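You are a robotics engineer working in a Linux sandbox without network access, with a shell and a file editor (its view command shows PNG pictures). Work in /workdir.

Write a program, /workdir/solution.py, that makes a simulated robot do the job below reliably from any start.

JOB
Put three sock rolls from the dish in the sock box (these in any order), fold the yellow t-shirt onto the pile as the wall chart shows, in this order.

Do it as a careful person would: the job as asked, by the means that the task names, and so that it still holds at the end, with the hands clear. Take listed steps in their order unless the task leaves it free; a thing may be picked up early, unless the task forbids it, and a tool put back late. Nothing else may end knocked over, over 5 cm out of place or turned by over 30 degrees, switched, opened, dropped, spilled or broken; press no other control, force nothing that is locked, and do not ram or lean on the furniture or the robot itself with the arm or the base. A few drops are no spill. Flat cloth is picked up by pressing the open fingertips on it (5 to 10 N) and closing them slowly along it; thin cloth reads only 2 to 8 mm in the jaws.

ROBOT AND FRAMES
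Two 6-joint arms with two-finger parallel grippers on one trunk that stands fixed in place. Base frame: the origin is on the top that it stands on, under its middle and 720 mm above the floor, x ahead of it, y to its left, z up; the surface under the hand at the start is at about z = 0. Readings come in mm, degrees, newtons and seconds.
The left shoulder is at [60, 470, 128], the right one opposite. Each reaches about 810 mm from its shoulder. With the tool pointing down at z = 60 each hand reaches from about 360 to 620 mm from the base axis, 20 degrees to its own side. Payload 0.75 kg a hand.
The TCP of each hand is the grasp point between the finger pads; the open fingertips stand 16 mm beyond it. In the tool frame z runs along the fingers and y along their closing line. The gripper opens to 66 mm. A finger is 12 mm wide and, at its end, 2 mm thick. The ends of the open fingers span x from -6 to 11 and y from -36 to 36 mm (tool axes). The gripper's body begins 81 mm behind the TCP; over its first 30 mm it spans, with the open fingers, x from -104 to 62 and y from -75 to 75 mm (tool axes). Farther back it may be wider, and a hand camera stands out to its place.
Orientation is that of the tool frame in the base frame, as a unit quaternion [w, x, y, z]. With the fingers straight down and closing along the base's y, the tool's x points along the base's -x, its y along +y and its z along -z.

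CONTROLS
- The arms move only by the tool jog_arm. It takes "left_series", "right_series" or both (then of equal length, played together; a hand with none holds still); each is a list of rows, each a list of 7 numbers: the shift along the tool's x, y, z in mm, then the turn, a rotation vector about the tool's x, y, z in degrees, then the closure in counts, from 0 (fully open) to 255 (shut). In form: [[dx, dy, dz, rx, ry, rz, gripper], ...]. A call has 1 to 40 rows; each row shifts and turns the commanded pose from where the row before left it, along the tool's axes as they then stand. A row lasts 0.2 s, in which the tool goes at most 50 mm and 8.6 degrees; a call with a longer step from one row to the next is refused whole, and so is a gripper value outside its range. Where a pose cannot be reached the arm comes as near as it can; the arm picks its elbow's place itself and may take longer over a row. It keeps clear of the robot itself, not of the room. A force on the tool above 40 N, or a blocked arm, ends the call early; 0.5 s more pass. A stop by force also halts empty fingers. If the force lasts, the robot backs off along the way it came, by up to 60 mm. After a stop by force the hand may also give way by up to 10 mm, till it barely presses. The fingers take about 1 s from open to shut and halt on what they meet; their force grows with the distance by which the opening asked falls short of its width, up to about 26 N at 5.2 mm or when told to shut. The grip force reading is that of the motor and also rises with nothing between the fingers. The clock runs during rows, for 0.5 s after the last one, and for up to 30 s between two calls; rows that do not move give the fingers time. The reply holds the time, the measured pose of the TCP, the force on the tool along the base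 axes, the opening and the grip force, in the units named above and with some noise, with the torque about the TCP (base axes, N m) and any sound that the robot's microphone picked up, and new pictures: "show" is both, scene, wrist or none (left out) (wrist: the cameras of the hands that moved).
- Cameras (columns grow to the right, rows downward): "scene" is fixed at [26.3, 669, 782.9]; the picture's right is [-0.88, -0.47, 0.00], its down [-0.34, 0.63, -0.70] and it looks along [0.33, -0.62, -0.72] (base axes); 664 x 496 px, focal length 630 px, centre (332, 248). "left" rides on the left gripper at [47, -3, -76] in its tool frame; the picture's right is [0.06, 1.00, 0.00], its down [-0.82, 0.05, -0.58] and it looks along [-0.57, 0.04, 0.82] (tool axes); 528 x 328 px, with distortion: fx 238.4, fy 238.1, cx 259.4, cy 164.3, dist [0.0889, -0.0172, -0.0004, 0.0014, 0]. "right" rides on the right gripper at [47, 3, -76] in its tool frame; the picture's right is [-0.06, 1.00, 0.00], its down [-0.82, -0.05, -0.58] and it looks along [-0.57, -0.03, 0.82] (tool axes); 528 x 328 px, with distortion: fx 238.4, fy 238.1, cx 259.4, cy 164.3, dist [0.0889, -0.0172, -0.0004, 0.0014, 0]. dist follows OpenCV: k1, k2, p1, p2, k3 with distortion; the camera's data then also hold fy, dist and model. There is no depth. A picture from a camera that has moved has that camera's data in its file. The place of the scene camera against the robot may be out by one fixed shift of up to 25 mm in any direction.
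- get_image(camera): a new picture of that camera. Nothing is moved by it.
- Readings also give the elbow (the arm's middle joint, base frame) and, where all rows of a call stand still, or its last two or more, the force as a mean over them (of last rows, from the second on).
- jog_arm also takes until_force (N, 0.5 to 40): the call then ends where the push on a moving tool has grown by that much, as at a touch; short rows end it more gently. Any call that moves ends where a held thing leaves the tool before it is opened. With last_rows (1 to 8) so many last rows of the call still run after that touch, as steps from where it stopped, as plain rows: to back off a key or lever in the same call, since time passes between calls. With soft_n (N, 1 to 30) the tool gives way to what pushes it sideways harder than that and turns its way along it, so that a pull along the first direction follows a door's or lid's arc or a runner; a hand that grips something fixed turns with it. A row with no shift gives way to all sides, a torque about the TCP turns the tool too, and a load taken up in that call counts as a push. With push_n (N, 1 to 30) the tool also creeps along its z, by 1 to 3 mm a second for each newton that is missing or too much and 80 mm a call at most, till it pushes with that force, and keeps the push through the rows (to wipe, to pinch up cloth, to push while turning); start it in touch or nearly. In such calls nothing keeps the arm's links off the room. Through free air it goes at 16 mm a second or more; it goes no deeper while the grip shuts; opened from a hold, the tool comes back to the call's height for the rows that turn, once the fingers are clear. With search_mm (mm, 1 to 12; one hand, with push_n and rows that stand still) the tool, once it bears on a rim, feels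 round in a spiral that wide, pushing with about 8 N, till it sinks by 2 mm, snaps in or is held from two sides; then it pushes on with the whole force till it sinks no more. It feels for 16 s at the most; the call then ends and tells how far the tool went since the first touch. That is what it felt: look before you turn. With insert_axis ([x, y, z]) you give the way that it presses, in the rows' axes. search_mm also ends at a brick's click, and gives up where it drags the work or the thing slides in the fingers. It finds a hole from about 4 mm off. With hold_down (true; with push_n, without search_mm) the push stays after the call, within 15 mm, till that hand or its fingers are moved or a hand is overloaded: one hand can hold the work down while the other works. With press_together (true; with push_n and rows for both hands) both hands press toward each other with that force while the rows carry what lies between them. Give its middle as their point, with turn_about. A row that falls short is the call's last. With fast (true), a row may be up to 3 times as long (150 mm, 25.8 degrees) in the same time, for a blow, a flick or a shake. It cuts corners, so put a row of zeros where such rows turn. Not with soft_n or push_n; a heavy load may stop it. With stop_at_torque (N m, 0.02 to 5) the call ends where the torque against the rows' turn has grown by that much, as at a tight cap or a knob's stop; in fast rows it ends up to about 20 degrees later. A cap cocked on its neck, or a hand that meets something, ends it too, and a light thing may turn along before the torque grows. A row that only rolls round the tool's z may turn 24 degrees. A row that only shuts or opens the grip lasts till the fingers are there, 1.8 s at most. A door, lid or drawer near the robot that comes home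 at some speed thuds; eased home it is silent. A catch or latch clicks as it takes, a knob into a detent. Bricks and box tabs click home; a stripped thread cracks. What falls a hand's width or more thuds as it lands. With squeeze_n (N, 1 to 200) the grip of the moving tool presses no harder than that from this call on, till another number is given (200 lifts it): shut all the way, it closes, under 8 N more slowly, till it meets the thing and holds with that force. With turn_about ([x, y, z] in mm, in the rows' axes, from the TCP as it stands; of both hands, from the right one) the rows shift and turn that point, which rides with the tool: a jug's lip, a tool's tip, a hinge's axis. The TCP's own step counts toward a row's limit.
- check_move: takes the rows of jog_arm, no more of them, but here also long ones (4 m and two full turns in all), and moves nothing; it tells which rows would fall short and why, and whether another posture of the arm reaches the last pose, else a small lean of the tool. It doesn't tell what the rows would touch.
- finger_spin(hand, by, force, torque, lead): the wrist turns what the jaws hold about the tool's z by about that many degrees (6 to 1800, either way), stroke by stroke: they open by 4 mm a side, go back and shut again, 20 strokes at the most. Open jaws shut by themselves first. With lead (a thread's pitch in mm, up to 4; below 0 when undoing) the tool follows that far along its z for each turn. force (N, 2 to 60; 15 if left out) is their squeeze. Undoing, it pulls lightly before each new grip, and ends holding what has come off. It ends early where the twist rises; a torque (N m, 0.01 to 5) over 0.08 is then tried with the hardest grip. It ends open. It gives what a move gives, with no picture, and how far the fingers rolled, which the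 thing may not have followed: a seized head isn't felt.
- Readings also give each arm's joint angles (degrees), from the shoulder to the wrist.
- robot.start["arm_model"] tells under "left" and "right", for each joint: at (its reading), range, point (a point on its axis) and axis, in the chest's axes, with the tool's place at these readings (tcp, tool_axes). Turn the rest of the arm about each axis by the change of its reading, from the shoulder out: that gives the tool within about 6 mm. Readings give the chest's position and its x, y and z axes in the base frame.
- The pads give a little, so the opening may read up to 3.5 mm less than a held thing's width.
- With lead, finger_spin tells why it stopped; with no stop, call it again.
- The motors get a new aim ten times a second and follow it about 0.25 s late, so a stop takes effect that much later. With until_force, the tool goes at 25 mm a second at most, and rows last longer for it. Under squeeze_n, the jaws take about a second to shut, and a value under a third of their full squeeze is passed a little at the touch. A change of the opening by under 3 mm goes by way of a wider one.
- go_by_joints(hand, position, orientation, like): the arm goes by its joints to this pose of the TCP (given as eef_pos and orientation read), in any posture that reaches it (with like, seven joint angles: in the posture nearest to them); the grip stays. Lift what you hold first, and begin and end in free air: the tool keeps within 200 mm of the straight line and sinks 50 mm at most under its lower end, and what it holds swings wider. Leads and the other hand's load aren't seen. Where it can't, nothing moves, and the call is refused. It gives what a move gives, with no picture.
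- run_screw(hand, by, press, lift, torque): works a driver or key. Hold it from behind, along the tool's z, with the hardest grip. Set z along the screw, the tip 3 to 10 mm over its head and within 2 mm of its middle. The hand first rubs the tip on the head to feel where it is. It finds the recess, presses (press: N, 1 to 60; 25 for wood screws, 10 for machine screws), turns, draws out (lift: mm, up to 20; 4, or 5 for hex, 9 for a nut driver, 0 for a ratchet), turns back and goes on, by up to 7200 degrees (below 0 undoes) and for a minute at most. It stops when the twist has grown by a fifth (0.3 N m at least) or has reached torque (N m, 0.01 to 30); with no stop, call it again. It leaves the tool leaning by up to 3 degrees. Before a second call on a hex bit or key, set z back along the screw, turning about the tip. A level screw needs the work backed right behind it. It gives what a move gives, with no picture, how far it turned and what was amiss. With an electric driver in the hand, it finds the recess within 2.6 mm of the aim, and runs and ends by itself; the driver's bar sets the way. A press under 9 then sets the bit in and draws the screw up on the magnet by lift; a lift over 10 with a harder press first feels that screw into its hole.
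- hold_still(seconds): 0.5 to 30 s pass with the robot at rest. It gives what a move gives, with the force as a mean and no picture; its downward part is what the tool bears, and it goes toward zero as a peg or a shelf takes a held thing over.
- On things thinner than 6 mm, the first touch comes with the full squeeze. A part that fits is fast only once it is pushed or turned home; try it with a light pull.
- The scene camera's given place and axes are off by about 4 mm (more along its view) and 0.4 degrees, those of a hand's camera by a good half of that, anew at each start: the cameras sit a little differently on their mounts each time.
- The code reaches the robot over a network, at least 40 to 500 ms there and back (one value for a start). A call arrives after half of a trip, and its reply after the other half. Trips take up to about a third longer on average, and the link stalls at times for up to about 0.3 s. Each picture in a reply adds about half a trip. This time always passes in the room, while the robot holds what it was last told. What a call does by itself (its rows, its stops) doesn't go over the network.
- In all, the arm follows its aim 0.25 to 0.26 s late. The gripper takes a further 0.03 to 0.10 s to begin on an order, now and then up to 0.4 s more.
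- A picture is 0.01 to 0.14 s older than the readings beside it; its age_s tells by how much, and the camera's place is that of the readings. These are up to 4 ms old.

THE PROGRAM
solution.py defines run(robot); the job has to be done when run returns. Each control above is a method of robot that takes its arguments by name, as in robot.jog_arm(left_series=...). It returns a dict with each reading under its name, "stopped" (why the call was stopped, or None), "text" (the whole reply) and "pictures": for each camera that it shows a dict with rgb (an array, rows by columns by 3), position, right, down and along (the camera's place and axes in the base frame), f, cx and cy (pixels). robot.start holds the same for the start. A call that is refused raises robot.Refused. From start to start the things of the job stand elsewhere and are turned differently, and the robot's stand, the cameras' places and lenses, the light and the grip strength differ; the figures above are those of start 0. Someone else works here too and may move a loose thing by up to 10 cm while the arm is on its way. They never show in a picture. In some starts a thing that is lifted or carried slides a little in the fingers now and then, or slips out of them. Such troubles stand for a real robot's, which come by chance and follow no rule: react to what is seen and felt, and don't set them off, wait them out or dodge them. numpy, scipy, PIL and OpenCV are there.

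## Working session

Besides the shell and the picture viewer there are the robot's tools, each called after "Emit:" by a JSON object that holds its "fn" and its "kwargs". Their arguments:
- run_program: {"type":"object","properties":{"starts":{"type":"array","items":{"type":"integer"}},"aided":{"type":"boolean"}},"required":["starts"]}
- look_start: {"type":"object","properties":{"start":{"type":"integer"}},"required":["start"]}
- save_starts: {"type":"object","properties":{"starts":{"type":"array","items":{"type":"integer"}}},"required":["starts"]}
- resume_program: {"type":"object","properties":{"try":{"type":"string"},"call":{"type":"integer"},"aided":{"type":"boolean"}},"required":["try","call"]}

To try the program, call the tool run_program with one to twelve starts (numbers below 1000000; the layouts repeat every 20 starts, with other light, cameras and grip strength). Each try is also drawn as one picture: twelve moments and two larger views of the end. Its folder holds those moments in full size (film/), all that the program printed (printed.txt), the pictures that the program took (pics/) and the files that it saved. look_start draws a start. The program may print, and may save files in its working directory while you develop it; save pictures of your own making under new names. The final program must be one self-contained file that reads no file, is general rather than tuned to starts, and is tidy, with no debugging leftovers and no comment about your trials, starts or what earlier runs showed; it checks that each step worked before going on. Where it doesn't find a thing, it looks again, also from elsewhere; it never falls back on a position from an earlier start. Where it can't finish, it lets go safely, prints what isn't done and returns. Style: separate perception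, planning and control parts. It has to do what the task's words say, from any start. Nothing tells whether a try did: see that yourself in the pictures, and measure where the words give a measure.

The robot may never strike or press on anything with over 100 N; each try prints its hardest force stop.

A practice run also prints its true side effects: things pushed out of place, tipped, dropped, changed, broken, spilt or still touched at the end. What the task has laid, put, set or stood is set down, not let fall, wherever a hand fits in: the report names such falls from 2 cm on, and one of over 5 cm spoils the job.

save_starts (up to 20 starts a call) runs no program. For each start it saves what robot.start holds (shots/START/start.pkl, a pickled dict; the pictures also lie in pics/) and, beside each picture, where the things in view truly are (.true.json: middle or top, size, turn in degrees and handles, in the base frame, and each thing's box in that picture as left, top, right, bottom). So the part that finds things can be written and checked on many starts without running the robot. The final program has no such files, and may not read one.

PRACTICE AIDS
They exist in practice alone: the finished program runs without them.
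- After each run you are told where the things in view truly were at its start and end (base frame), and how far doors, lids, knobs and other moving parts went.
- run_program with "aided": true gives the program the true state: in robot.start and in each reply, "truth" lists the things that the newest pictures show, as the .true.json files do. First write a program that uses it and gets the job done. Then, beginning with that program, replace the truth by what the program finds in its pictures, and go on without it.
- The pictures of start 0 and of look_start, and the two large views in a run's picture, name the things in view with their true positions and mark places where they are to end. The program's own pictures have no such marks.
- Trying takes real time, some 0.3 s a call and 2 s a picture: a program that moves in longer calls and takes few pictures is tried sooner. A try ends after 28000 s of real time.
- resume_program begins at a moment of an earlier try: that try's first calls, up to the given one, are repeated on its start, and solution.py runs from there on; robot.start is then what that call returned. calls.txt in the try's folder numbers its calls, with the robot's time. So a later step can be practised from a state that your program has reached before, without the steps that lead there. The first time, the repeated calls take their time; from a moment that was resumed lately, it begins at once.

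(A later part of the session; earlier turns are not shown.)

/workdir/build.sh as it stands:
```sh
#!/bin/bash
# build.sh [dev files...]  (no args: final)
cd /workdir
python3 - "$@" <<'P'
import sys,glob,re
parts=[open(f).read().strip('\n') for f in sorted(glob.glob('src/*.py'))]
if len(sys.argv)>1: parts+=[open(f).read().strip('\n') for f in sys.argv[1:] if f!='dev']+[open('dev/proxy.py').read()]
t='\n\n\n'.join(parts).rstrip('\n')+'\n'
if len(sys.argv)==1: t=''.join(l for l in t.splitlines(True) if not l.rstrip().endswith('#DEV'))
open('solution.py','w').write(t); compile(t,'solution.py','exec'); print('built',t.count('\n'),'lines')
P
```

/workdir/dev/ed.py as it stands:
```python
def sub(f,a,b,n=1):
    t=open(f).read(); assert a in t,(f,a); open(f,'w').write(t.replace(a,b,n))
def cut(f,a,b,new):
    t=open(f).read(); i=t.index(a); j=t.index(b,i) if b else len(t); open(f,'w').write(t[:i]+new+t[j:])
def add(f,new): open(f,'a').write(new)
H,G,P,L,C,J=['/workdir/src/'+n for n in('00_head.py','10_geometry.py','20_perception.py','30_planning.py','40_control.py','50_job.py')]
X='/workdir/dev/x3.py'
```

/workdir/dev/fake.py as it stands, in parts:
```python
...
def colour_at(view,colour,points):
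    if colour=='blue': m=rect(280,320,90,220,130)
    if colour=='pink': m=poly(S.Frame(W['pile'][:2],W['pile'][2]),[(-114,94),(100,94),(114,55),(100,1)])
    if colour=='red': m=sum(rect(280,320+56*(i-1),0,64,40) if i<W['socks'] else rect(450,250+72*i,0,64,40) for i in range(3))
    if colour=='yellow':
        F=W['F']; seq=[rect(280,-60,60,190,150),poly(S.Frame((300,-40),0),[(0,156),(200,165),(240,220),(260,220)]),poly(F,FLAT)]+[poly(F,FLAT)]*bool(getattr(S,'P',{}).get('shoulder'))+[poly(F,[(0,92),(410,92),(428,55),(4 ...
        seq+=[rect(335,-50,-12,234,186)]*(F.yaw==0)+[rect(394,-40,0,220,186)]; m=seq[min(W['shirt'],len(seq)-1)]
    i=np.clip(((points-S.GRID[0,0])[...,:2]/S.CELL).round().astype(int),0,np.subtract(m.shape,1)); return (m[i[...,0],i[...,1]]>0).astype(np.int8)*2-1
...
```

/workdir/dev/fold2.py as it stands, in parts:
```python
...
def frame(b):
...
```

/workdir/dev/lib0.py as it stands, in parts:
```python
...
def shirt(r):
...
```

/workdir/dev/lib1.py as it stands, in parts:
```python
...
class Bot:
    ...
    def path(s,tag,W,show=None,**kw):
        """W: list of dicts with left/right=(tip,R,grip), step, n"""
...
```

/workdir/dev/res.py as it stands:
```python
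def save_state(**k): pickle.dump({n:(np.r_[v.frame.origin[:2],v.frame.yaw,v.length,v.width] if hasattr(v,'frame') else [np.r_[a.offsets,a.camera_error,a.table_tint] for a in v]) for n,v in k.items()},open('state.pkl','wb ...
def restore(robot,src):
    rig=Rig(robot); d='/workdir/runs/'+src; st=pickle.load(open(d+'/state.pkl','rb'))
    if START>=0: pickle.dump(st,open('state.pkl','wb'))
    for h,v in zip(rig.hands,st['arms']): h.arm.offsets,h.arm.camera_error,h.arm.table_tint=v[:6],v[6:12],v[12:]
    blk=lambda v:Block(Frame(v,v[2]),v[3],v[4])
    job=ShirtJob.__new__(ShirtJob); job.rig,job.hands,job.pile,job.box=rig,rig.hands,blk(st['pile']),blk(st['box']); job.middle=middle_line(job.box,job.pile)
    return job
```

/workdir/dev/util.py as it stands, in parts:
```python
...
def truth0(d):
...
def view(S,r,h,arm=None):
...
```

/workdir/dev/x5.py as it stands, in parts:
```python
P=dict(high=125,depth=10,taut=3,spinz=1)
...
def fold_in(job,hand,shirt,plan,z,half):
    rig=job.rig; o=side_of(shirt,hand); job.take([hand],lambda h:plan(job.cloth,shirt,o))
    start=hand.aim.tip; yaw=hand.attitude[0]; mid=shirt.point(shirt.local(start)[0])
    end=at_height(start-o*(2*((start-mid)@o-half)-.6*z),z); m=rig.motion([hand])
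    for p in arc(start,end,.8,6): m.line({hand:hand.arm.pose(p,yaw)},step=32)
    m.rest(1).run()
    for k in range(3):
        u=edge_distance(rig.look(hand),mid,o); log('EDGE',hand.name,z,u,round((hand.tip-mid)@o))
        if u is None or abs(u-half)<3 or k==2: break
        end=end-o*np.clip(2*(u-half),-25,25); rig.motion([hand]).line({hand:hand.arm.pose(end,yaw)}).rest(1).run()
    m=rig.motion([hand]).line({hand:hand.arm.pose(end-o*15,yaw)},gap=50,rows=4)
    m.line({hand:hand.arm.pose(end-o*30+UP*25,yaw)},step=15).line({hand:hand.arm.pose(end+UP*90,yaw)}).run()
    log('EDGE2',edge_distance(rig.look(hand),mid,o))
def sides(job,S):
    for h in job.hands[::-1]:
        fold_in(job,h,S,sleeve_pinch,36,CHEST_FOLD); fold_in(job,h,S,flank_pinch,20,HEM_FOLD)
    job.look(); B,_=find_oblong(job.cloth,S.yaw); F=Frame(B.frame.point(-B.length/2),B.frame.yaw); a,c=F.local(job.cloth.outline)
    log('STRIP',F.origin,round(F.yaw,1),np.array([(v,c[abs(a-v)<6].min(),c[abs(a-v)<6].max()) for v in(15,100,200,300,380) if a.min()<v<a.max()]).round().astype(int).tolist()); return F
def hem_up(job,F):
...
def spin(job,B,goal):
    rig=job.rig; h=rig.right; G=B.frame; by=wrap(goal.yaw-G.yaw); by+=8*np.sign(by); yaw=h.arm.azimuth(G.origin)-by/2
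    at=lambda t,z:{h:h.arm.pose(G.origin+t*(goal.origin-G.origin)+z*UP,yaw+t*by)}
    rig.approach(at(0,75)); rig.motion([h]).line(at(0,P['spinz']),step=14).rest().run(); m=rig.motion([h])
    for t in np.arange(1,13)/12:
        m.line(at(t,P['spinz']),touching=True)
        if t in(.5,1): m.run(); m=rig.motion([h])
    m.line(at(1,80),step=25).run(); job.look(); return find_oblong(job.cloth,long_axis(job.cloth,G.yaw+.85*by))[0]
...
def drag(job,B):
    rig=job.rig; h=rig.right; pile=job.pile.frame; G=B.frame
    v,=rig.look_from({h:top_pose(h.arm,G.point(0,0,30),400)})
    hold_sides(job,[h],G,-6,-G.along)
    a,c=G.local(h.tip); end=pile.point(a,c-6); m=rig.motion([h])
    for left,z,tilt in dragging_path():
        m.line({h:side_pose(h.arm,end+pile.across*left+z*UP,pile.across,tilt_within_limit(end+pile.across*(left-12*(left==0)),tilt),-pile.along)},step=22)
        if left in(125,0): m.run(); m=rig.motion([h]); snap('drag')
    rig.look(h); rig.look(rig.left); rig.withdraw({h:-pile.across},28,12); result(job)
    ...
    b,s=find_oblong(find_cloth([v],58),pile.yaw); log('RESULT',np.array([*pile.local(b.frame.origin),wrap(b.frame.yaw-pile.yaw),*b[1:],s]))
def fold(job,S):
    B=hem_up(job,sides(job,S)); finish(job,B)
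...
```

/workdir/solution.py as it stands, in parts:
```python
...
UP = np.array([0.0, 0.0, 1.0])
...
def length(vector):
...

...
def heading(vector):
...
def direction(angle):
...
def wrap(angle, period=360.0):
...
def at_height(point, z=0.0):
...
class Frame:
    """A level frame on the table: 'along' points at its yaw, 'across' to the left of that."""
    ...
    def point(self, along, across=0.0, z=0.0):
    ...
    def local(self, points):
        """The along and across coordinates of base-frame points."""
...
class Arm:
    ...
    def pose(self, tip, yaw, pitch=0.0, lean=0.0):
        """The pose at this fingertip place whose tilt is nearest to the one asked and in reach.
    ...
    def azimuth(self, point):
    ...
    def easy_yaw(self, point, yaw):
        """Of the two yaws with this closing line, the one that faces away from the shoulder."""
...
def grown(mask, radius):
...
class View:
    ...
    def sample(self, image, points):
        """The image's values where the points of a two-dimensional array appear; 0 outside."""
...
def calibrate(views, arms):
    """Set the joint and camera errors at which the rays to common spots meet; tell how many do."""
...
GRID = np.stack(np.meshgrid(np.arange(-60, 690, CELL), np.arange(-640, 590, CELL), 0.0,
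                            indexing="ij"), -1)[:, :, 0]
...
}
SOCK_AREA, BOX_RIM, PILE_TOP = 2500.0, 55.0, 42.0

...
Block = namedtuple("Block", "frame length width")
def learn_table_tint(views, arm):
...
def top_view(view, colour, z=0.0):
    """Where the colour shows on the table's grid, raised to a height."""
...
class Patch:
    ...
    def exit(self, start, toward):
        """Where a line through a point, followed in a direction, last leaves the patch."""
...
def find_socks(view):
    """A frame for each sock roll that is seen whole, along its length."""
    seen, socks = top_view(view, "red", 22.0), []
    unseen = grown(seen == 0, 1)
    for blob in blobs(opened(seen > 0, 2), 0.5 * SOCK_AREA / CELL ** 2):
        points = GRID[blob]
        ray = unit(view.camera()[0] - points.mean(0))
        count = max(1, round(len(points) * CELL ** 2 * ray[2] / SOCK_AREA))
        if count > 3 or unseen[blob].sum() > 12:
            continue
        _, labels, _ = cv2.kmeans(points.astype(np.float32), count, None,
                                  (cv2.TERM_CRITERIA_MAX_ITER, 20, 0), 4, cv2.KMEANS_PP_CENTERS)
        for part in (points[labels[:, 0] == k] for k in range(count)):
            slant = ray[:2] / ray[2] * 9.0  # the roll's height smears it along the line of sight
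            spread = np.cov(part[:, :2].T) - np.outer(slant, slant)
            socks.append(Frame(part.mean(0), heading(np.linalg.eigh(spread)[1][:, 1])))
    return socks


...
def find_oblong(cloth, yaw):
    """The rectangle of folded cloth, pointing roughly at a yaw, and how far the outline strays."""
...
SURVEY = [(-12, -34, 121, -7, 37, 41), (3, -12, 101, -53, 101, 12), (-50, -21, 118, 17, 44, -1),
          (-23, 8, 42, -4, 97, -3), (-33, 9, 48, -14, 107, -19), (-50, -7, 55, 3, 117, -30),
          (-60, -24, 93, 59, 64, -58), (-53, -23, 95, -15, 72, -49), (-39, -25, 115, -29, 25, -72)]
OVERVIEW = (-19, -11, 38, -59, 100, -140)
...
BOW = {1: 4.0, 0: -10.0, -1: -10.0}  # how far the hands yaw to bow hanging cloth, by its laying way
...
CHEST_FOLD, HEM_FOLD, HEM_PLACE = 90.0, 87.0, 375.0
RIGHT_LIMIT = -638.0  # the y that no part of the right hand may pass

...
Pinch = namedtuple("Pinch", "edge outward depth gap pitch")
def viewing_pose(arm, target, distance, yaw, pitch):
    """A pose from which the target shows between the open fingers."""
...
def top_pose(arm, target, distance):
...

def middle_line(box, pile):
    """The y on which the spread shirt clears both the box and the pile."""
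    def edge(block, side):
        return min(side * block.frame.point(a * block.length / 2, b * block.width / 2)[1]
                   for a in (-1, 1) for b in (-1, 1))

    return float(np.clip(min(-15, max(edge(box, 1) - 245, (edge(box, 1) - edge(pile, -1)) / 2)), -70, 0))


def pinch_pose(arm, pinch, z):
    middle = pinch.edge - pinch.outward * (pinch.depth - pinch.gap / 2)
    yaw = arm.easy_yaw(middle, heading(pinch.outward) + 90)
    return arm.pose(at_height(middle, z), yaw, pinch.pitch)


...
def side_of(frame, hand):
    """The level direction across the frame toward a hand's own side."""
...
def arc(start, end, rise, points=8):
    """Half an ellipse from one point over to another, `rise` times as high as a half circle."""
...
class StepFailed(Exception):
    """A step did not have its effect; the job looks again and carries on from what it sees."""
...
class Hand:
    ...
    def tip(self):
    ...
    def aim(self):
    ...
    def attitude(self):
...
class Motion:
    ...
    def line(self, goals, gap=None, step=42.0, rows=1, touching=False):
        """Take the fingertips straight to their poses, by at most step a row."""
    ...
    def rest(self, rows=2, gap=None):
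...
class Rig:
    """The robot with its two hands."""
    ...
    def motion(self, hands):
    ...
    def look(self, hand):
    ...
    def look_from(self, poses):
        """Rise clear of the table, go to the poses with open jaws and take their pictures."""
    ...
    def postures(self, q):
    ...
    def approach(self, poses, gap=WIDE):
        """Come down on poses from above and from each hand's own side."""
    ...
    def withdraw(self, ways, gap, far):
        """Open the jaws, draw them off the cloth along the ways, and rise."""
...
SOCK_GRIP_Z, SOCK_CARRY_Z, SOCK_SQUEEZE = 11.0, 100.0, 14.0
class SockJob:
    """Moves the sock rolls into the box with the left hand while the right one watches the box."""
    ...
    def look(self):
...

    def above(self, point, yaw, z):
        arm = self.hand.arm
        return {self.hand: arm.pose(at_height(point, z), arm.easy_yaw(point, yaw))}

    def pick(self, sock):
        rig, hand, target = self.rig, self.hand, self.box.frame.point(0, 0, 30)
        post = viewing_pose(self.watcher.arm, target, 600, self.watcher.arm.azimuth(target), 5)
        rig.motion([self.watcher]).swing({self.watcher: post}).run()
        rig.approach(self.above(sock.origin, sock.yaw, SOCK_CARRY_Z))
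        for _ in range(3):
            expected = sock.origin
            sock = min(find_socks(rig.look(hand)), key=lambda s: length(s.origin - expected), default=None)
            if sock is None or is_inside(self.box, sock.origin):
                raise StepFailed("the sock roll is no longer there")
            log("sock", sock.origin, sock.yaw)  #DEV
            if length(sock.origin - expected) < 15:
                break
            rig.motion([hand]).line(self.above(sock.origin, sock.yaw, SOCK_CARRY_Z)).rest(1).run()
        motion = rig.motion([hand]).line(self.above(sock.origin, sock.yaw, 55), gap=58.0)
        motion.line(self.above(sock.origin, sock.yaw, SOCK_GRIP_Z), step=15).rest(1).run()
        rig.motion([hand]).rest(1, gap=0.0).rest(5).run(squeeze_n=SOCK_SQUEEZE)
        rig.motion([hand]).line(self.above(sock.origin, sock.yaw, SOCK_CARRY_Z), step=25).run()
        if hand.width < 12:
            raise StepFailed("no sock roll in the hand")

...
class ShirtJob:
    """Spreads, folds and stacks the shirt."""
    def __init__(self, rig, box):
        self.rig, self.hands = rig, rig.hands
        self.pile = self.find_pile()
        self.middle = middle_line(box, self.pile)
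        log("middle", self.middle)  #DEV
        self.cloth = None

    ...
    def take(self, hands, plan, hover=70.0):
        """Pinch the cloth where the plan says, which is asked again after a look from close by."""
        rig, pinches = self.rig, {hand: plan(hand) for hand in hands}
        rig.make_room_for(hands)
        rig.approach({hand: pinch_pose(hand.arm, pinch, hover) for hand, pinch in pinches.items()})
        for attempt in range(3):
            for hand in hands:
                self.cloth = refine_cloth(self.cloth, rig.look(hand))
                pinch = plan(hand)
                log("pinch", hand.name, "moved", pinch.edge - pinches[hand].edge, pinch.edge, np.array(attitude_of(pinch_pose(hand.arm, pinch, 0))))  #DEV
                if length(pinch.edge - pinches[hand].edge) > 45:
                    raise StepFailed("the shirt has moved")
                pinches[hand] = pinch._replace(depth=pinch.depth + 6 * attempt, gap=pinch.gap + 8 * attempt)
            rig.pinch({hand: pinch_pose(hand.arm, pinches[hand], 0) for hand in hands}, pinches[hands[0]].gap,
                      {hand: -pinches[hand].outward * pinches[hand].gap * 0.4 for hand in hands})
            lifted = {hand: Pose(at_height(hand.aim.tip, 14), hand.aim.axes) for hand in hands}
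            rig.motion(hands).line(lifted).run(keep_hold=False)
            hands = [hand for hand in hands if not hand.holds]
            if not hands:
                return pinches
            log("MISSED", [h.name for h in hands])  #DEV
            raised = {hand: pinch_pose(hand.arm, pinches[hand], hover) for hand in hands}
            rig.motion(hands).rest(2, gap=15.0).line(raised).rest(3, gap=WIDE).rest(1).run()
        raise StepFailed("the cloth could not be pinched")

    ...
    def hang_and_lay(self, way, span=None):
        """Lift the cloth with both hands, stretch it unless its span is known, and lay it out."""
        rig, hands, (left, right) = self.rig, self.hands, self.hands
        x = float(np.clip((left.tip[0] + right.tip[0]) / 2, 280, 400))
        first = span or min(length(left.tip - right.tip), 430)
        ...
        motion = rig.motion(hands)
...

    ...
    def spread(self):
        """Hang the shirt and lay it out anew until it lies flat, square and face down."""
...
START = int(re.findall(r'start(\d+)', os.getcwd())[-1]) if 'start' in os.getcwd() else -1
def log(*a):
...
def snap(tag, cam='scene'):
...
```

View /workdir/tmp/m.png

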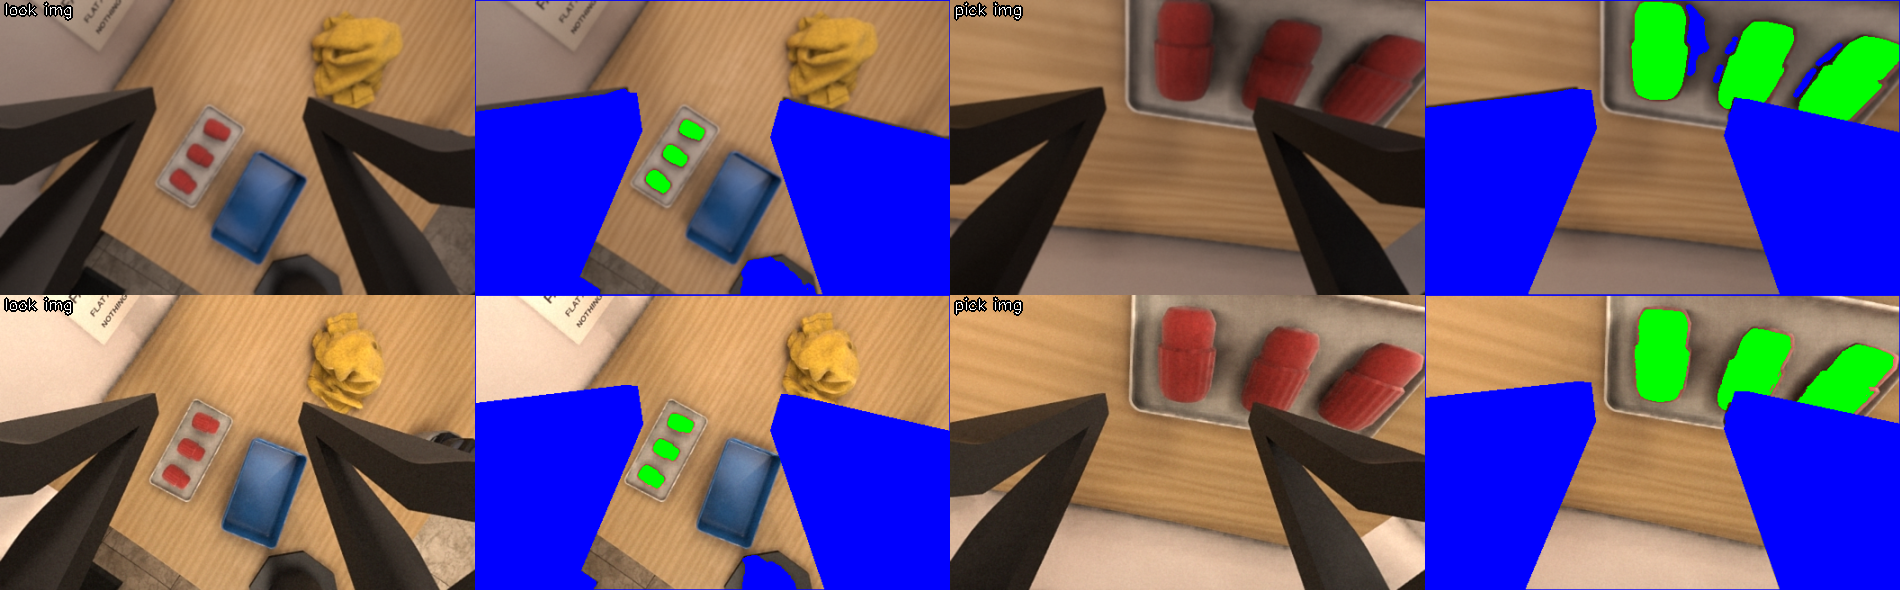

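```bash
cd /workdir && rm -rf tmp/src_v3 && cp -r src tmp/src_v3 && python3 - <<'E'
import sys; sys.path.insert(0,'dev')
from ed import *
sub(P,'''    seen, socks = top_view(view, "red", 22.0), []
    unseen = grown(seen == 0, 1)
''','''    seen, socks = top_view(view, "red", SOCK_MIDDLE), []
    unseen = grown(view.sample(view.clear, GRID + SOCK_MIDDLE * UP) < 0.99, 1)
''')
sub(P,'SOCK_AREA, BOX_RIM, PILE_TOP = 2500.0, 55.0, 42.0','SOCK_AREA, SOCK_MIDDLE, BOX_RIM, PILE_TOP = 2500.0, 22.0, 55.0, 42.0')
sub(J,'''    def above(self, point, yaw, z):
        arm = self.hand.arm
        return {self.hand: arm.pose(at_height(point, z), arm.easy_yaw(point, yaw))}
''','''    def above(self, point, yaw, z, back=0.0):
        yaw = self.hand.arm.easy_yaw(point, yaw)
        return {self.hand: self.hand.arm.pose(at_height(point, z) - back * direction(yaw), yaw)}
''')
sub(J,'rig.approach(self.above(sock.origin, sock.yaw, SOCK_CARRY_Z))','rig.approach(self.above(sock.origin, sock.yaw, SOCK_CARRY_Z, 18))')
sub(J,'rig.motion([hand]).line(self.above(sock.origin, sock.yaw, SOCK_CARRY_Z)).rest(1).run()','rig.motion([hand]).line(self.above(sock.origin, sock.yaw, SOCK_CARRY_Z, 18)).rest(1).run()')
cut(L,'def middle_line','def pinch_pose','''def clearance(blocks, point):
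    """How far a point lies from the nearest of the blocks."""
    return min(length(np.maximum(np.abs(block.frame.local(point)) - np.divide(block[1:], 2), 0))
               for block in blocks)


def middle_line(blocks, way):
    """The y on which to lay the shirt out so that its sleeves keep clear of the blocks."""
    def room(y):
        tips = [(x, y + side * SLEEVE_SPAN) for x in 350 - way * np.array([75, 125]) for side in (1, -1)]
        return min(FINGER_ROOM + 25, *(clearance(blocks, tip) for tip in tips))

    return max(np.arange(-20.0, -90, -5), key=room)


def kept_clear(pinch, blocks):
    """The pinch moved into the cloth until its outer finger has room beside the blocks."""
    for shift in range(0, 50, 4):
        edge = pinch.edge - shift * pinch.outward
        fingers = [edge + (gap - pinch.depth) * pinch.outward for gap in (0, pinch.gap)]
        if min(clearance(blocks, finger) for finger in fingers) >= FINGER_ROOM:
            return pinch._replace(edge=edge)
    return None


''')
sub(L,'RIGHT_LIMIT =','SLEEVE_SPAN = 232.0  # from the middle of the shirt to the tip of a sleeve\nFINGER_ROOM = 32.0  # what a fingertip on the table keeps from the box and the pile\nRIGHT_LIMIT =')
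sub(J,'''        self.middle = middle_line(box, self.pile)
        log("middle", self.middle)  #DEV
''','''        self.box = box
        self.middle = middle_line((box, self.pile), -1)
''')
sub(J,'''        x = float(np.clip((left.tip[0]''','''        self.middle = middle_line((self.box, self.pile), way if span else -1)
        log("middle", self.middle)  #DEV
        x = float(np.clip((left.tip[0]''')
sub(J,'''        rig, pinches = self.rig, {hand: plan(hand) for hand in hands}''','''        def checked_plan(hand):
            pinch = kept_clear(plan(hand), (self.box, self.pile))
            if pinch is None:
                raise StepFailed("there is no room to take hold of the shirt")
            return pinch

        rig, pinches = self.rig, {hand: checked_plan(hand) for hand in hands}''')
sub(J,'                pinch = plan(hand)\n','                pinch = checked_plan(hand)\n')
sub(J,'pinches[hand].edge) > 45:','pinches[hand].edge) > 75:')
sub('dev/res.py','middle_line(job.box,job.pile)','middle_line((job.box,job.pile),-1)')
E
python3 - <<'E'
t=open('/workdir/dev/x5.py').read()
i=t.index('def fold(job,S)')
t=t[:i]+'''def collar_over(job,F,Ls):
    rig=job.rig; H=job.hands; out={h:side_of(F,h) for h in H}; d=P['d']
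    def plan(h):
        e=job.cloth.exit(F.point(Ls-45),out[h]); return Pinch(job.cloth.exit(e-20*out[h],F.along),F.along,d,d+10,28)
    job.take(H,plan); u=length(H[0].tip-H[1].tip)/2+2; pitch={h:h.attitude[1] for h in H}; log('GRIP',[h.width for h in H],round(u))
    start=(H[0].aim.tip+H[1].aim.tip)/2; v=Ls-2*P['L']-15+8+d+10; c=sum(F.local(job.cloth.exit(F.point(30),out[h]))[1] for h in H)/2; m=rig.motion(H)
    for k,p in enumerate(arc(start,F.point(v,c,40),P['rise'],10)):
        m.line({h:h.arm.pose(p+u*out[h],heading(-out[h]),pitch[h],h.side*np.sign(F.along[0])*3*max(0,k-4)) for h in H},step=35)
        if k==5: m.run(); snap('half'); m=rig.motion(H)
    m.run(); snap('half')
    rig.withdraw({h:-F.along for h in H},30,d+8); job.look(); return find_oblong(job.cloth,F.yaw+180)[0]
def stereo(job,G,z):
    rig=job.rig; h=rig.right
    for p in(-48,-24,-36): rig.look_from({h:viewing_pose(h.arm,G.point(0,0,z),380,h.arm.azimuth(G.origin)-148,p)})
def fold(job,S):
    B=collar_over(job,*sides(job,S)); finish(job,B)
def finish(job,B):
    pile=job.pile.frame; o=pile.point(0,400); goal=Frame((np.clip(o[0],280,480),-70),np.clip(pile.yaw,-15,15))
    for _ in range(3):
        if abs(wrap(B.frame.yaw-goal.yaw))<15 and length(B.frame.origin-goal.origin)<70: break
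        B=spin(job,B,goal)
    stereo(job,B.frame,25); drag(job,B); stereo(job,pile,65)
def begin(robot,socks=False):
    rig=Rig(robot); views=[]
    for q in SURVEY+[OVERVIEW]: views+=rig.look_from(rig.postures(q))
    arms=[h.arm for h in rig.hands]; log('calib',calibrate(views,arms),*[np.r_[a.offsets,a.camera_error] for a in arms])
    for a in arms: learn_table_tint(views,a)
    s=SockJob(rig); log('SOCKS',s.run() if socks else s.look())
    job=ShirtJob(rig,s.box)
    if START>=0: save_state(arms=arms,pile=job.pile,box=s.box)
    return job
def run(robot):
    k=START%12
    P.update(d=[28,38][k//6],rise=[.85,.5][k%2],up=[0,20][k//2%2],high=125,spinz=1,L=222)
    BOW[-1]=[-10,-4][k//4%2]; log('P',P,BOW); globals().update(CHEST_FOLD=88,HEM_FOLD=84)
    job=begin(robot); fold(job,job.spread())
'''
t=t.replace("end=at_height(start-o*(2*((start-mid)@o-half)-.6*z),z);","end=at_height(start-o*(2*((start-mid)@o-half)-.6*z),z)+shirt.along*P['up']*(z>30);")
t=t.replace("for v in(15,100,200,300,380) if a.min()<v<a.max()]).round().astype(int).tolist()); return F","for v in(15,100,200,300,380) if a.min()<v<a.max()]).round().astype(int).tolist()); return F,B.length")
t=t.replace("    v,=rig.look_from({h:top_pose(h.arm,G.point(0,0,30),400)})\n","")
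t=t.replace("by+=8*np.sign(by);","by+=np.clip(by/2,-8,8);")
t=t.replace("end=at_height(start-o*(2*((start-mid)@o-half)-.6*z),z)","end=at_height(start-o*max(30,2*((start-mid)@o-half)-.6*z),z)")
open('/workdir/dev/x6.py','w').write(t)
E
./build.sh dev/res.py dev/x6.py && python3 - <<'E'
import sys; sys.path.insert(0,'/workdir/dev')
from util import *
import solution as S
for s in range(20):
    T=truth0(f'start{s}'); b=[t for t in T if t['name']=='sock box' and 'centre' in t][0]; p=[t for t in T if 'pink' in t['name']]
    if not p: continue
    p=p[0]; bl=(S.Block(S.Frame(b['centre'],b['yaw']),217,124),S.Block(S.Frame(p['centre'],p['yaw']+90),215,181)); o=[]
    for way in(-1,1):
        y=S.middle_line(bl,way); o+=[y,[round(S.clearance(bl,(350-way*100,y+sd*232))) for sd in(1,-1)]]
    print(s,*o,end=' | ')
E
sed -i 's/,poly(F,\[(193,92),(410,92),(428,55),(415,1)\])\]/,poly(F,[(-39,92),(183,92)])]/; s/seq+=\[rect(335,-50,-12,234,186)\]\*(F.yaw==0)+\[rect(394,-40,0,220,186)\]/seq+=[rect(394,-70,0,220,186)]/' dev/fake.py; python3 dev/fake.py -1 2>&1 | tail -30 | cut -c1-170
```

```text
built 1435 lines
0 -20.0 [101, 127] -85.0 [37, 56] | 1 -20.0 [123, 77] -65.0 [58, 96] | 2 -20.0 [105, 112] -55.0 [54, 55] | 3 -20.0 [123, 98] -65.0 [62, 83] | 4 -20.0 [90, 110] -65.0 [19, 34] | 5 -20.0 [108, 99] -65.0 [55, 54] | 6 -20.0 [105, 106] -60.0 [60, 105] | 7 -20.0 [125, 115] -55.0 [53, 68] | 8 -20.0 [114, 115] -75.0 [60, 85] | 9 -20.0 [101, 125] -75.0 [51, 64] | 10 -20.0 [105, 81] -60.0 [60, 91] | 11 -20.0 [100, 116] -70.0 [61, 76] | 12 -20.0 [107, 112] -45.0 [44, 61] | 13 -20.0 [101, 102] -85.0 [30, 83] | 14 -20.0 [101, 90] -70.0 [58, 91] | 15 -20.0 [117, 110] -65.0 [57, 60] | 16 -20.0 [91, 87] -85.0 [24, 58] | 17 -20.0 [128, 113] -85.0 [57, 82] | 18 -20.0 [107, 107] -80.0 [62, 97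] | 19 -20.0 [123, 72] -85.0 [38, 75] |   NEAR 8 withdraw drag finish [198.6 242.9 628. ] [ 273.5 -545.   160. ]
  NEAR 8 look_from result drag [198.6 242.9 628. ] [ 316.5 -400.1  355.9]
0 sim 310.7999999999999 cpu 4.292389392852783
  NEAR 9 withdraw collar_over fold [ 96.6  35.9 137.8] [  96.3 -114.9  134. ]
  NEAR 9 look_from look l [208.9 240.9 624.1] [ 208.9 -240.9  624.1]
1 sim 316.1999999999998 cpu 4.21759557723999
  NEAR 9 withdraw collar_over fold [ 96.6  35.9 137.8] [  96.3 -114.9  134. ]
  NEAR 9 look_from look l [208.9 240.9 624.1] [ 208.9 -240.9  624.1]
  NEAR 11 drag finish fold [208.9 240.9 624.1] [ 319.8 -549.5   87.6]
  NEAR 4 withdraw drag finish [208.9 240.9 624.1] [ 324.6 -567.   162.1]
  NEAR 4 look_from result drag [208.9 240.9 624.1] [ 338.4 -432.   355.7]
3 sim 318.3999999999998 cpu 4.29020881652832
  NEAR 10 withdraw drag finish [198.6 242.9 628. ] [ 434.  -549.8  167. ]
  NEAR 10 look_from result drag [198.6 242.9 628. ] [ 435.3 -414.3  360. ]
2 sim 312.1999999999999 cpu 4.19109845161438
  NEAR 9 withdraw collar_over fold [ 96.6  35.9 137.8] [  96.3 -114.9  134. ]
  NEAR 9 look_from look l [208.9 240.9 624.1] [ 208.9 -240.9  624.1]
1 sim 316.79999999999984 cpu 4.405483245849609
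  NEAR 8 withdraw drag finish [198.6 242.9 628. ] [ 273.5 -545.   160. ]
  NEAR 8 look_from result drag [198.6 242.9 628. ] [ 316.5 -400.1  355.9]
0 sim 311.19999999999993 cpu 4.494001150131226
138.75 MB
```

Emit:
{"fn": "run_program", "kwargs": {"starts": [84,85,86,87,88,89,90,91,92,93,94,95], "aided": true}}

```text
start 84: the program ran to its end; ended at 367 s after 213 calls; force stops 0; side effects: none; picture: runs/018_start84/film.png
truly, at the start (base frame, mm): sock roll middle [455.0, 398.0, 22.0], turned -90.0 degrees; sock box top [272.0, 305.0, 4.0], turned -75.0 degrees; sock roll middle [464.0, 327.0, 22.0], turned -83.0 degrees; sock roll middle [473.0, 256.0, 22.0], turned -76.0 degrees; small yellow t-shirt middle [288.0, -51.0, 32.0], its own corners (two of the hem, then the upper outer ends) [[209.0, -55.0, 1.0], [281.0, -47.0, 1.0], [337.0, -149.0, 1.0], [233.0, 26.0, 1.0]], the middle of its top edge [372.0, -73.0, 5.0], 21% lying open; folded pink t-shirt middle [357.0, -435.0, 31.0], turned -104.0 degrees; folded blue t-shirt middle [365.0, -447.0, 10.0], turned -107.0 degrees; sock box middle [272.0, 305.0, 28.0], turned -75.0 degrees; dish middle [464.0, 327.0, 8.0], turned -83.0 degrees
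truly, at the end (base frame, mm): sock roll middle [455.0, 398.0, 22.0], turned -90.0 degrees; sock box top [272.0, 305.0, 4.0], turned -75.0 degrees; sock roll middle [464.0, 327.0, 22.0], turned -83.0 degrees; sock roll middle [473.0, 256.0, 22.0], turned -76.0 degrees; small yellow t-shirt middle [349.0, -441.0, 55.0], its own corners (two of the hem, then the upper outer ends) [[441.0, -423.0, 48.0], [402.0, -507.0, 47.0], [371.0, -515.0, 53.0], [378.0, -405.0, 48.0]], the middle of its top edge [459.0, -482.0, 43.0], 31% lying open; folded pink t-shirt middle [356.0, -441.0, 31.0], turned -103.0 degrees; folded blue t-shirt middle [365.0, -447.0, 10.0], turned -107.0 degrees

start 85: the program ran to its end; ended at 284 s after 166 calls; force stops 1, the hardest at 40 N; side effects: small tee is still touched; picture: runs/018_start85/film.png
truly, at the start (base frame, mm): sock roll middle [448.0, 243.0, 22.0], turned -82.0 degrees; sock box top [274.0, 333.0, 4.0], turned -86.0 degrees; sock roll middle [447.0, 315.0, 22.0], turned -89.0 degrees; sock roll middle [446.0, 387.0, 22.0], turned -96.0 degrees; small yellow t-shirt middle [282.0, -69.0, 32.0], its own corners (two of the hem, then the upper outer ends) [[361.0, -65.0, 1.0], [289.0, -73.0, 1.0], [233.0, 29.0, 1.0], [337.0, -146.0, 1.0]], the middle of its top edge [198.0, -47.0, 5.0], 20% lying open; folded pink t-shirt middle [374.0, -440.0, 31.0], turned -91.0 degrees; folded blue t-shirt middle [384.0, -450.0, 10.0], turned -94.0 degrees; sock box middle [274.0, 333.0, 28.0], turned -86.0 degrees; dish middle [447.0, 315.0, 8.0], turned -89.0 degrees
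truly, at the end (base frame, mm): sock roll middle [448.0, 243.0, 22.0], turned -82.0 degrees; sock box top [274.0, 333.0, 4.0], turned -86.0 degrees; sock roll middle [447.0, 315.0, 22.0], turned -89.0 degrees; sock roll middle [446.0, 387.0, 22.0], turned -96.0 degrees; small yellow t-shirt middle [357.0, -69.0, 14.0], its own corners (two of the hem, then the upper outer ends) [[457.0, -51.0, 8.0], [440.0, -94.0, 10.0], [316.0, -128.0, 27.0], [330.0, -50.0, 5.0]], the middle of its top edge [461.0, -78.0, 7.0], 28% lying open; folded pink t-shirt middle [374.0, -440.0, 31.0], turned -91.0 degrees; folded blue t-shirt middle [384.0, -450.0, 10.0], turned -94.0 degrees
<run_path>.StepFailed: stopped in row 2 (right hand): the force on the tool passed its limit at 40 N (the readings are from after the stop); the comma

start 86: the program ran to its end; ended at 428 s after 222 calls; force stops 0; side effects: none; picture: runs/018_start86/film.png
truly, at the start (base frame, mm): sock roll middle [442.0, 262.0, 22.0], turned -93.0 degrees; sock box top [285.0, 340.0, 4.0], turned -90.0 degrees; sock roll middle [454.0, 333.0, 22.0], turned -100.0 degrees; sock roll middle [467.0, 404.0, 22.0], turned -107.0 degrees; small yellow t-shirt middle [288.0, -51.0, 32.0], its own corners (two of the hem, then the upper outer ends) [[209.0, -55.0, 1.0], [281.0, -47.0, 1.0], [337.0, -149.0, 1.0], [233.0, 26.0, 1.0]], the middle of its top edge [372.0, -73.0, 5.0], 21% lying open; folded pink t-shirt middle [431.0, -452.0, 31.0], turned -83.0 degrees; folded blue t-shirt middle [444.0, -454.0, 10.0], turned -85.0 degrees; sock box middle [285.0, 340.0, 28.0], turned -90.0 degrees; dish middle [454.0, 333.0, 8.0], turned -100.0 degrees
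truly, at the end (base frame, mm): sock roll middle [442.0, 262.0, 22.0], turned -93.0 degrees; sock box top [285.0, 340.0, 4.0], turned -90.0 degrees; sock roll middle [454.0, 333.0, 22.0], turned -100.0 degrees; sock roll middle [467.0, 404.0, 22.0], turned -107.0 degrees; small yellow t-shirt middle [425.0, -453.0, 58.0], its own corners (two of the hem, then the upper outer ends) [[447.0, -440.0, 53.0], [458.0, -491.0, 53.0], [458.0, -423.0, 69.0], [468.0, -359.0, 44.0]], the middle of its top edge [537.0, -452.0, 49.0], 27% lying open; folded pink t-shirt middle [431.0, -452.0, 31.0], turned -83.0 degrees; folded blue t-shirt middle [444.0, -454.0, 10.0], turned -85.0 degrees

start 87: the program ran to its end; ended at 348 s after 205 calls; force stops 0; side effects: none; picture: runs/018_start87/film.png
truly, at the start (base frame, mm): sock roll middle [454.0, 394.0, 22.0], turned -107.0 degrees; sock box top [270.0, 338.0, 4.0], turned -93.0 degrees; sock roll middle [430.0, 252.0, 22.0], turned -93.0 degrees; sock roll middle [442.0, 323.0, 22.0], turned -100.0 degrees; small yellow t-shirt middle [282.0, -69.0, 32.0], its own corners (two of the hem, then the upper outer ends) [[361.0, -65.0, 1.0], [289.0, -73.0, 1.0], [233.0, 29.0, 1.0], [337.0, -146.0, 1.0]], the middle of its top edge [198.0, -47.0, 5.0], 20% lying open; folded pink t-shirt middle [382.0, -448.0, 31.0], turned -102.0 degrees; folded blue t-shirt middle [390.0, -461.0, 10.0], turned -105.0 degrees; sock box middle [270.0, 338.0, 28.0], turned -93.0 degrees; dish middle [442.0, 323.0, 8.0], turned -100.0 degrees
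truly, at the end (base frame, mm): sock roll middle [454.0, 394.0, 22.0], turned -107.0 degrees; sock box top [270.0, 338.0, 4.0], turned -93.0 degrees; sock roll middle [430.0, 252.0, 22.0], turned -93.0 degrees; sock roll middle [442.0, 323.0, 22.0], turned -100.0 degrees; small yellow t-shirt middle [374.0, -456.0, 57.0], its own corners (two of the hem, then the upper outer ends) [[452.0, -427.0, 59.0], [424.0, -496.0, 65.0], [359.0, -508.0, 49.0], [393.0, -378.0, 53.0]], the middle of its top edge [471.0, -483.0, 52.0], 27% lying open; folded pink t-shirt middle [381.0, -450.0, 31.0], turned -102.0 degrees; folded blue t-shirt middle [390.0, -461.0, 10.0], turned -105.0 degrees

start 88: the program ran to its end; ended at 365 s after 189 calls; force stops 0; side effects: none; picture: runs/018_start88/film.png
truly, at the start (base frame, mm): sock roll middle [463.0, 388.0, 22.0], turned -100.0 degrees; sock box top [278.0, 325.0, 4.0], turned -92.0 degrees; sock roll middle [460.0, 317.0, 22.0], turned -93.0 degrees; sock roll middle [456.0, 245.0, 22.0], turned -86.0 degrees; small yellow t-shirt middle [282.0, -69.0, 32.0], its own corners (two of the hem, then the upper outer ends) [[361.0, -65.0, 1.0], [289.0, -73.0, 1.0], [233.0, 29.0, 1.0], [337.0, -146.0, 1.0]], the middle of its top edge [198.0, -47.0, 5.0], 20% lying open; folded pink t-shirt middle [397.0, -453.0, 31.0], turned -113.0 degrees; folded blue t-shirt middle [402.0, -460.0, 10.0], turned -116.0 degrees; sock box middle [278.0, 325.0, 28.0], turned -92.0 degrees; dish middle [460.0, 317.0, 8.0], turned -93.0 degrees
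truly, at the end (base frame, mm): sock roll middle [463.0, 388.0, 22.0], turned -100.0 degrees; sock box top [278.0, 325.0, 4.0], turned -92.0 degrees; sock roll middle [460.0, 317.0, 22.0], turned -93.0 degrees; sock roll middle [456.0, 245.0, 22.0], turned -86.0 degrees; small yellow t-shirt middle [376.0, -463.0, 56.0], its own corners (two of the hem, then the upper outer ends) [[449.0, -454.0, 55.0], [436.0, -503.0, 58.0], [316.0, -528.0, 61.0], [422.0, -423.0, 51.0]], the middle of its top edge [479.0, -515.0, 43.0], 28% lying open; folded pink t-shirt middle [396.0, -453.0, 31.0], turned -113.0 degrees; folded blue t-shirt middle [402.0, -460.0, 10.0], turned -116.0 degrees

start 89: the program ran to its end; ended at 330 s after 204 calls; force stops 0; side effects: none; picture: runs/018_start89/film.png
truly, at the start (base frame, mm): sock roll middle [467.0, 389.0, 22.0], turned -105.0 degrees; sock box top [280.0, 319.0, 4.0], turned -86.0 degrees; sock roll middle [449.0, 247.0, 22.0], turned -91.0 degrees; sock roll middle [458.0, 318.0, 22.0], turned -98.0 degrees; small yellow t-shirt middle [288.0, -51.0, 32.0], its own corners (two of the hem, then the upper outer ends) [[209.0, -55.0, 1.0], [281.0, -47.0, 1.0], [337.0, -149.0, 1.0], [233.0, 26.0, 1.0]], the middle of its top edge [372.0, -73.0, 5.0], 21% lying open; folded pink t-shirt middle [383.0, -457.0, 31.0], turned -106.0 degrees; folded blue t-shirt middle [390.0, -468.0, 10.0], turned -108.0 degrees; sock box middle [280.0, 319.0, 28.0], turned -86.0 degrees; dish middle [458.0, 318.0, 8.0], turned -98.0 degrees
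truly, at the end (base frame, mm): sock roll middle [467.0, 389.0, 22.0], turned -105.0 degrees; sock box top [280.0, 319.0, 4.0], turned -86.0 degrees; sock roll middle [449.0, 247.0, 22.0], turned -91.0 degrees; sock roll middle [458.0, 318.0, 22.0], turned -98.0 degrees; small yellow t-shirt middle [366.0, -464.0, 55.0], its own corners (two of the hem, then the upper outer ends) [[479.0, -434.0, 53.0], [439.0, -532.0, 52.0], [385.0, -446.0, 56.0], [341.0, -457.0, 47.0]], the middle of its top edge [477.0, -497.0, 48.0], 29% lying open; folded pink t-shirt middle [381.0, -464.0, 31.0], turned -105.0 degrees; folded blue t-shirt middle [389.0, -469.0, 10.0], turned -108.0 degrees

start 90: the program ran to its end; ended at 381 s after 183 calls; force stops 0; side effects: none; picture: runs/018_start90/film.png
truly, at the start (base frame, mm): sock roll middle [444.0, 334.0, 22.0], turned -102.0 degrees; sock box top [285.0, 340.0, 4.0], turned -90.0 degrees; sock roll middle [430.0, 263.0, 22.0], turned -95.0 degrees; sock roll middle [459.0, 404.0, 22.0], turned -109.0 degrees; small yellow t-shirt middle [282.0, -69.0, 32.0], its own corners (two of the hem, then the upper outer ends) [[361.0, -65.0, 1.0], [289.0, -73.0, 1.0], [233.0, 29.0, 1.0], [337.0, -146.0, 1.0]], the middle of its top edge [198.0, -47.0, 5.0], 20% lying open; folded pink t-shirt middle [352.0, -449.0, 31.0], turned -71.0 degrees; folded blue t-shirt middle [365.0, -450.0, 10.0], turned -74.0 degrees; sock box middle [285.0, 340.0, 28.0], turned -90.0 degrees; dish middle [444.0, 334.0, 8.0], turned -102.0 degrees
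truly, at the end (base frame, mm): sock roll middle [444.0, 334.0, 22.0], turned -102.0 degrees; sock box top [285.0, 340.0, 4.0], turned -90.0 degrees; sock roll middle [430.0, 263.0, 22.0], turned -95.0 degrees; sock roll middle [459.0, 404.0, 22.0], turned -109.0 degrees; small yellow t-shirt middle [280.0, -85.0, 15.0], its own corners (two of the hem, then the upper outer ends) [[216.0, -60.0, 9.0], [301.0, -23.0, 14.0], [374.0, -109.0, 17.0], [179.0, -35.0, 7.0]], the middle of its top edge [253.0, 30.0, 3.0], 28% lying open; folded pink t-shirt middle [352.0, -449.0, 31.0], turned -71.0 degrees; folded blue t-shirt middle [365.0, -450.0, 10.0], turned -74.0 degrees
<run_path>.StepFailed: not all layers

start 91: the program ran to its end; ended at 240 s after 136 calls; force stops 0; side effects: none; picture: runs/018_start91/film.png
truly, at the start (base frame, mm): sock roll middle [429.0, 328.0, 22.0], turned -93.0 degrees; sock box top [285.0, 333.0, 4.0], turned -88.0 degrees; sock roll middle [425.0, 257.0, 22.0], turned -86.0 degrees; sock roll middle [432.0, 400.0, 22.0], turned -100.0 degrees; small yellow t-shirt middle [288.0, -51.0, 32.0], its own corners (two of the hem, then the upper outer ends) [[209.0, -55.0, 1.0], [281.0, -47.0, 1.0], [337.0, -149.0, 1.0], [233.0, 26.0, 1.0]], the middle of its top edge [372.0, -73.0, 5.0], 21% lying open; folded pink t-shirt middle [301.0, -461.0, 31.0], turned -76.0 degrees; folded blue t-shirt middle [314.0, -460.0, 10.0], turned -79.0 degrees; sock box middle [285.0, 333.0, 28.0], turned -88.0 degrees; dish middle [429.0, 328.0, 8.0], turned -93.0 degrees
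truly, at the end (base frame, mm): sock roll middle [429.0, 328.0, 22.0], turned -93.0 degrees; sock box top [285.0, 333.0, 4.0], turned -88.0 degrees; sock roll middle [425.0, 257.0, 22.0], turned -86.0 degrees; sock roll middle [432.0, 400.0, 22.0], turned -100.0 degrees; small yellow t-shirt middle [357.0, -80.0, 10.0], its own corners (two of the hem, then the upper outer ends) [[570.0, 9.0, 13.0], [554.0, -125.0, 14.0], [256.0, -53.0, 7.0], [262.0, -120.0, 32.0]], the middle of its top edge [163.0, -104.0, 2.0], 50% lying open; dish middle [429.0, 328.0, 8.0], turned -93.0 degrees; folded pink t-shirt middle [301.0, -461.0, 31.0], turned -76.0 degrees; folded blue t-shirt middle [314.0, -460.0, 10.0], turned -79.0 degrees; sock box middle [285.0, 333.0, 28.0], turned -88.0 degrees
<run_path>.StepFailed: the shirt has moved

start 92: the program ran to its end; ended at 379 s after 218 calls; force stops 0; side effects: none; picture: runs/018_start92/film.png
truly, at the start (base frame, mm): sock roll middle [471.0, 398.0, 22.0], turned -102.0 degrees; sock box top [284.0, 339.0, 4.0], turned -91.0 degrees; sock roll middle [465.0, 326.0, 22.0], turned -95.0 degrees; sock roll middle [459.0, 254.0, 22.0], turned -88.0 degrees; small yellow t-shirt middle [288.0, -51.0, 32.0], its own corners (two of the hem, then the upper outer ends) [[209.0, -55.0, 1.0], [281.0, -47.0, 1.0], [337.0, -149.0, 1.0], [233.0, 26.0, 1.0]], the middle of its top edge [372.0, -73.0, 5.0], 21% lying open; folded pink t-shirt middle [369.0, -439.0, 31.0], turned -107.0 degrees; folded blue t-shirt middle [376.0, -449.0, 10.0], turned -109.0 degrees; sock box middle [284.0, 339.0, 28.0], turned -91.0 degrees; dish middle [465.0, 326.0, 8.0], turned -95.0 degrees
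truly, at the end (base frame, mm): sock roll middle [471.0, 398.0, 22.0], turned -102.0 degrees; sock box top [284.0, 339.0, 4.0], turned -91.0 degrees; sock roll middle [465.0, 326.0, 22.0], turned -95.0 degrees; sock roll middle [459.0, 254.0, 22.0], turned -88.0 degrees; small yellow t-shirt middle [359.0, -444.0, 56.0], its own corners (two of the hem, then the upper outer ends) [[440.0, -408.0, 48.0], [375.0, -486.0, 49.0], [400.0, -512.0, 63.0], [400.0, -371.0, 66.0]], the middle of its top edge [440.0, -454.0, 44.0], 29% lying open; folded pink t-shirt middle [369.0, -439.0, 31.0], turned -107.0 degrees; folded blue t-shirt middle [376.0, -449.0, 10.0], turned -109.0 degrees

start 93: the program ran to its end; ended at 265 s after 136 calls; force stops 0; side effects: none; picture: runs/018_start93/film.png
truly, at the start (base frame, mm): sock roll middle [430.0, 248.0, 22.0], turned -84.0 degrees; sock box top [284.0, 287.0, 4.0], turned -88.0 degrees; sock roll middle [431.0, 320.0, 22.0], turned -91.0 degrees; sock roll middle [432.0, 392.0, 22.0], turned -98.0 degrees; small yellow t-shirt middle [282.0, -69.0, 32.0], its own corners (two of the hem, then the upper outer ends) [[361.0, -65.0, 1.0], [289.0, -73.0, 1.0], [233.0, 29.0, 1.0], [337.0, -146.0, 1.0]], the middle of its top edge [198.0, -47.0, 5.0], 20% lying open; folded pink t-shirt middle [432.0, -445.0, 31.0], turned -89.0 degrees; folded blue t-shirt middle [443.0, -453.0, 10.0], turned -92.0 degrees; sock box middle [284.0, 287.0, 28.0], turned -88.0 degrees; dish middle [431.0, 320.0, 8.0], turned -91.0 degrees
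truly, at the end (base frame, mm): sock roll middle [430.0, 248.0, 22.0], turned -84.0 degrees; sock box top [285.0, 301.0, 4.0], turned -87.0 degrees; sock roll middle [431.0, 320.0, 22.0], turned -91.0 degrees; sock roll middle [432.0, 392.0, 22.0], turned -98.0 degrees; small yellow t-shirt middle [395.0, -27.0, 4.0], its own corners (two of the hem, then the upper outer ends) [[313.0, -289.0, 9.0], [534.0, -188.0, 6.0], [583.0, 151.0, 12.0], [137.0, 2.0, 2.0]], the middle of its top edge [337.0, 159.0, 2.0], 95% lying open; folded pink t-shirt middle [432.0, -445.0, 31.0], turned -89.0 degrees; folded blue t-shirt middle [443.0, -453.0, 10.0], turned -92.0 degrees
<run_path>.StepFailed: the shirt would not spread

start 94: the program ran to its end; ended at 283 s after 185 calls; force stops 0; side effects: none; picture: runs/018_start94/film.png
truly, at the start (base frame, mm): sock roll middle [450.0, 327.0, 22.0], turned -97.0 degrees; sock box top [289.0, 328.0, 4.0], turned -91.0 degrees; sock roll middle [442.0, 255.0, 22.0], turned -90.0 degrees; sock roll middle [459.0, 398.0, 22.0], turned -104.0 degrees; small yellow t-shirt middle [282.0, -69.0, 32.0], its own corners (two of the hem, then the upper outer ends) [[361.0, -65.0, 1.0], [289.0, -73.0, 1.0], [233.0, 29.0, 1.0], [337.0, -146.0, 1.0]], the middle of its top edge [198.0, -47.0, 5.0], 20% lying open; folded pink t-shirt middle [402.0, -434.0, 31.0], turned -121.0 degrees; folded blue t-shirt middle [405.0, -442.0, 10.0], turned -123.0 degrees; sock box middle [289.0, 328.0, 28.0], turned -91.0 degrees; dish middle [450.0, 327.0, 8.0], turned -97.0 degrees
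truly, at the end (base frame, mm): sock roll middle [450.0, 327.0, 22.0], turned -97.0 degrees; sock box top [289.0, 328.0, 4.0], turned -91.0 degrees; sock roll middle [442.0, 255.0, 22.0], turned -90.0 degrees; sock roll middle [459.0, 398.0, 22.0], turned -104.0 degrees; small yellow t-shirt middle [391.0, -438.0, 59.0], its own corners (two of the hem, then the upper outer ends) [[438.0, -410.0, 50.0], [424.0, -480.0, 53.0], [370.0, -455.0, 56.0], [464.0, -410.0, 51.0]], the middle of its top edge [475.0, -508.0, 43.0], 26% lying open; folded pink t-shirt middle [402.0, -434.0, 31.0], turned -121.0 degrees; folded blue t-shirt middle [405.0, -442.0, 10.0], turned -123.0 degrees

start 95: the program ran to its end; ended at 295 s after 185 calls; force stops 0; side effects: none; picture: runs/018_start95/film.png
truly, at the start (base frame, mm): sock roll middle [452.0, 256.0, 22.0], turned -85.0 degrees; sock box top [284.0, 330.0, 4.0], turned -97.0 degrees; sock roll middle [457.0, 400.0, 22.0], turned -99.0 degrees; sock roll middle [454.0, 328.0, 22.0], turned -92.0 degrees; small yellow t-shirt middle [282.0, -69.0, 32.0], its own corners (two of the hem, then the upper outer ends) [[361.0, -65.0, 1.0], [289.0, -73.0, 1.0], [233.0, 29.0, 1.0], [337.0, -146.0, 1.0]], the middle of its top edge [198.0, -47.0, 5.0], 20% lying open; folded pink t-shirt middle [295.0, -441.0, 31.0], turned -68.0 degrees; folded blue t-shirt middle [308.0, -444.0, 10.0], turned -70.0 degrees; sock box middle [284.0, 330.0, 28.0], turned -97.0 degrees; dish middle [454.0, 328.0, 8.0], turned -92.0 degrees
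truly, at the end (base frame, mm): sock roll middle [452.0, 256.0, 22.0], turned -85.0 degrees; sock box top [284.0, 330.0, 4.0], turned -97.0 degrees; sock roll middle [457.0, 400.0, 22.0], turned -99.0 degrees; sock roll middle [454.0, 328.0, 22.0], turned -92.0 degrees; small yellow t-shirt middle [297.0, -448.0, 55.0], its own corners (two of the hem, then the upper outer ends) [[327.0, -306.0, 20.0], [345.0, -458.0, 57.0], [300.0, -525.0, 54.0], [323.0, -436.0, 46.0]], the middle of its top edge [399.0, -425.0, 43.0], 31% lying open; folded pink t-shirt middle [295.0, -441.0, 31.0], turned -68.0 degrees; folded blue t-shirt middle [308.0, -444.0, 10.0], turned -70.0 degrees
```

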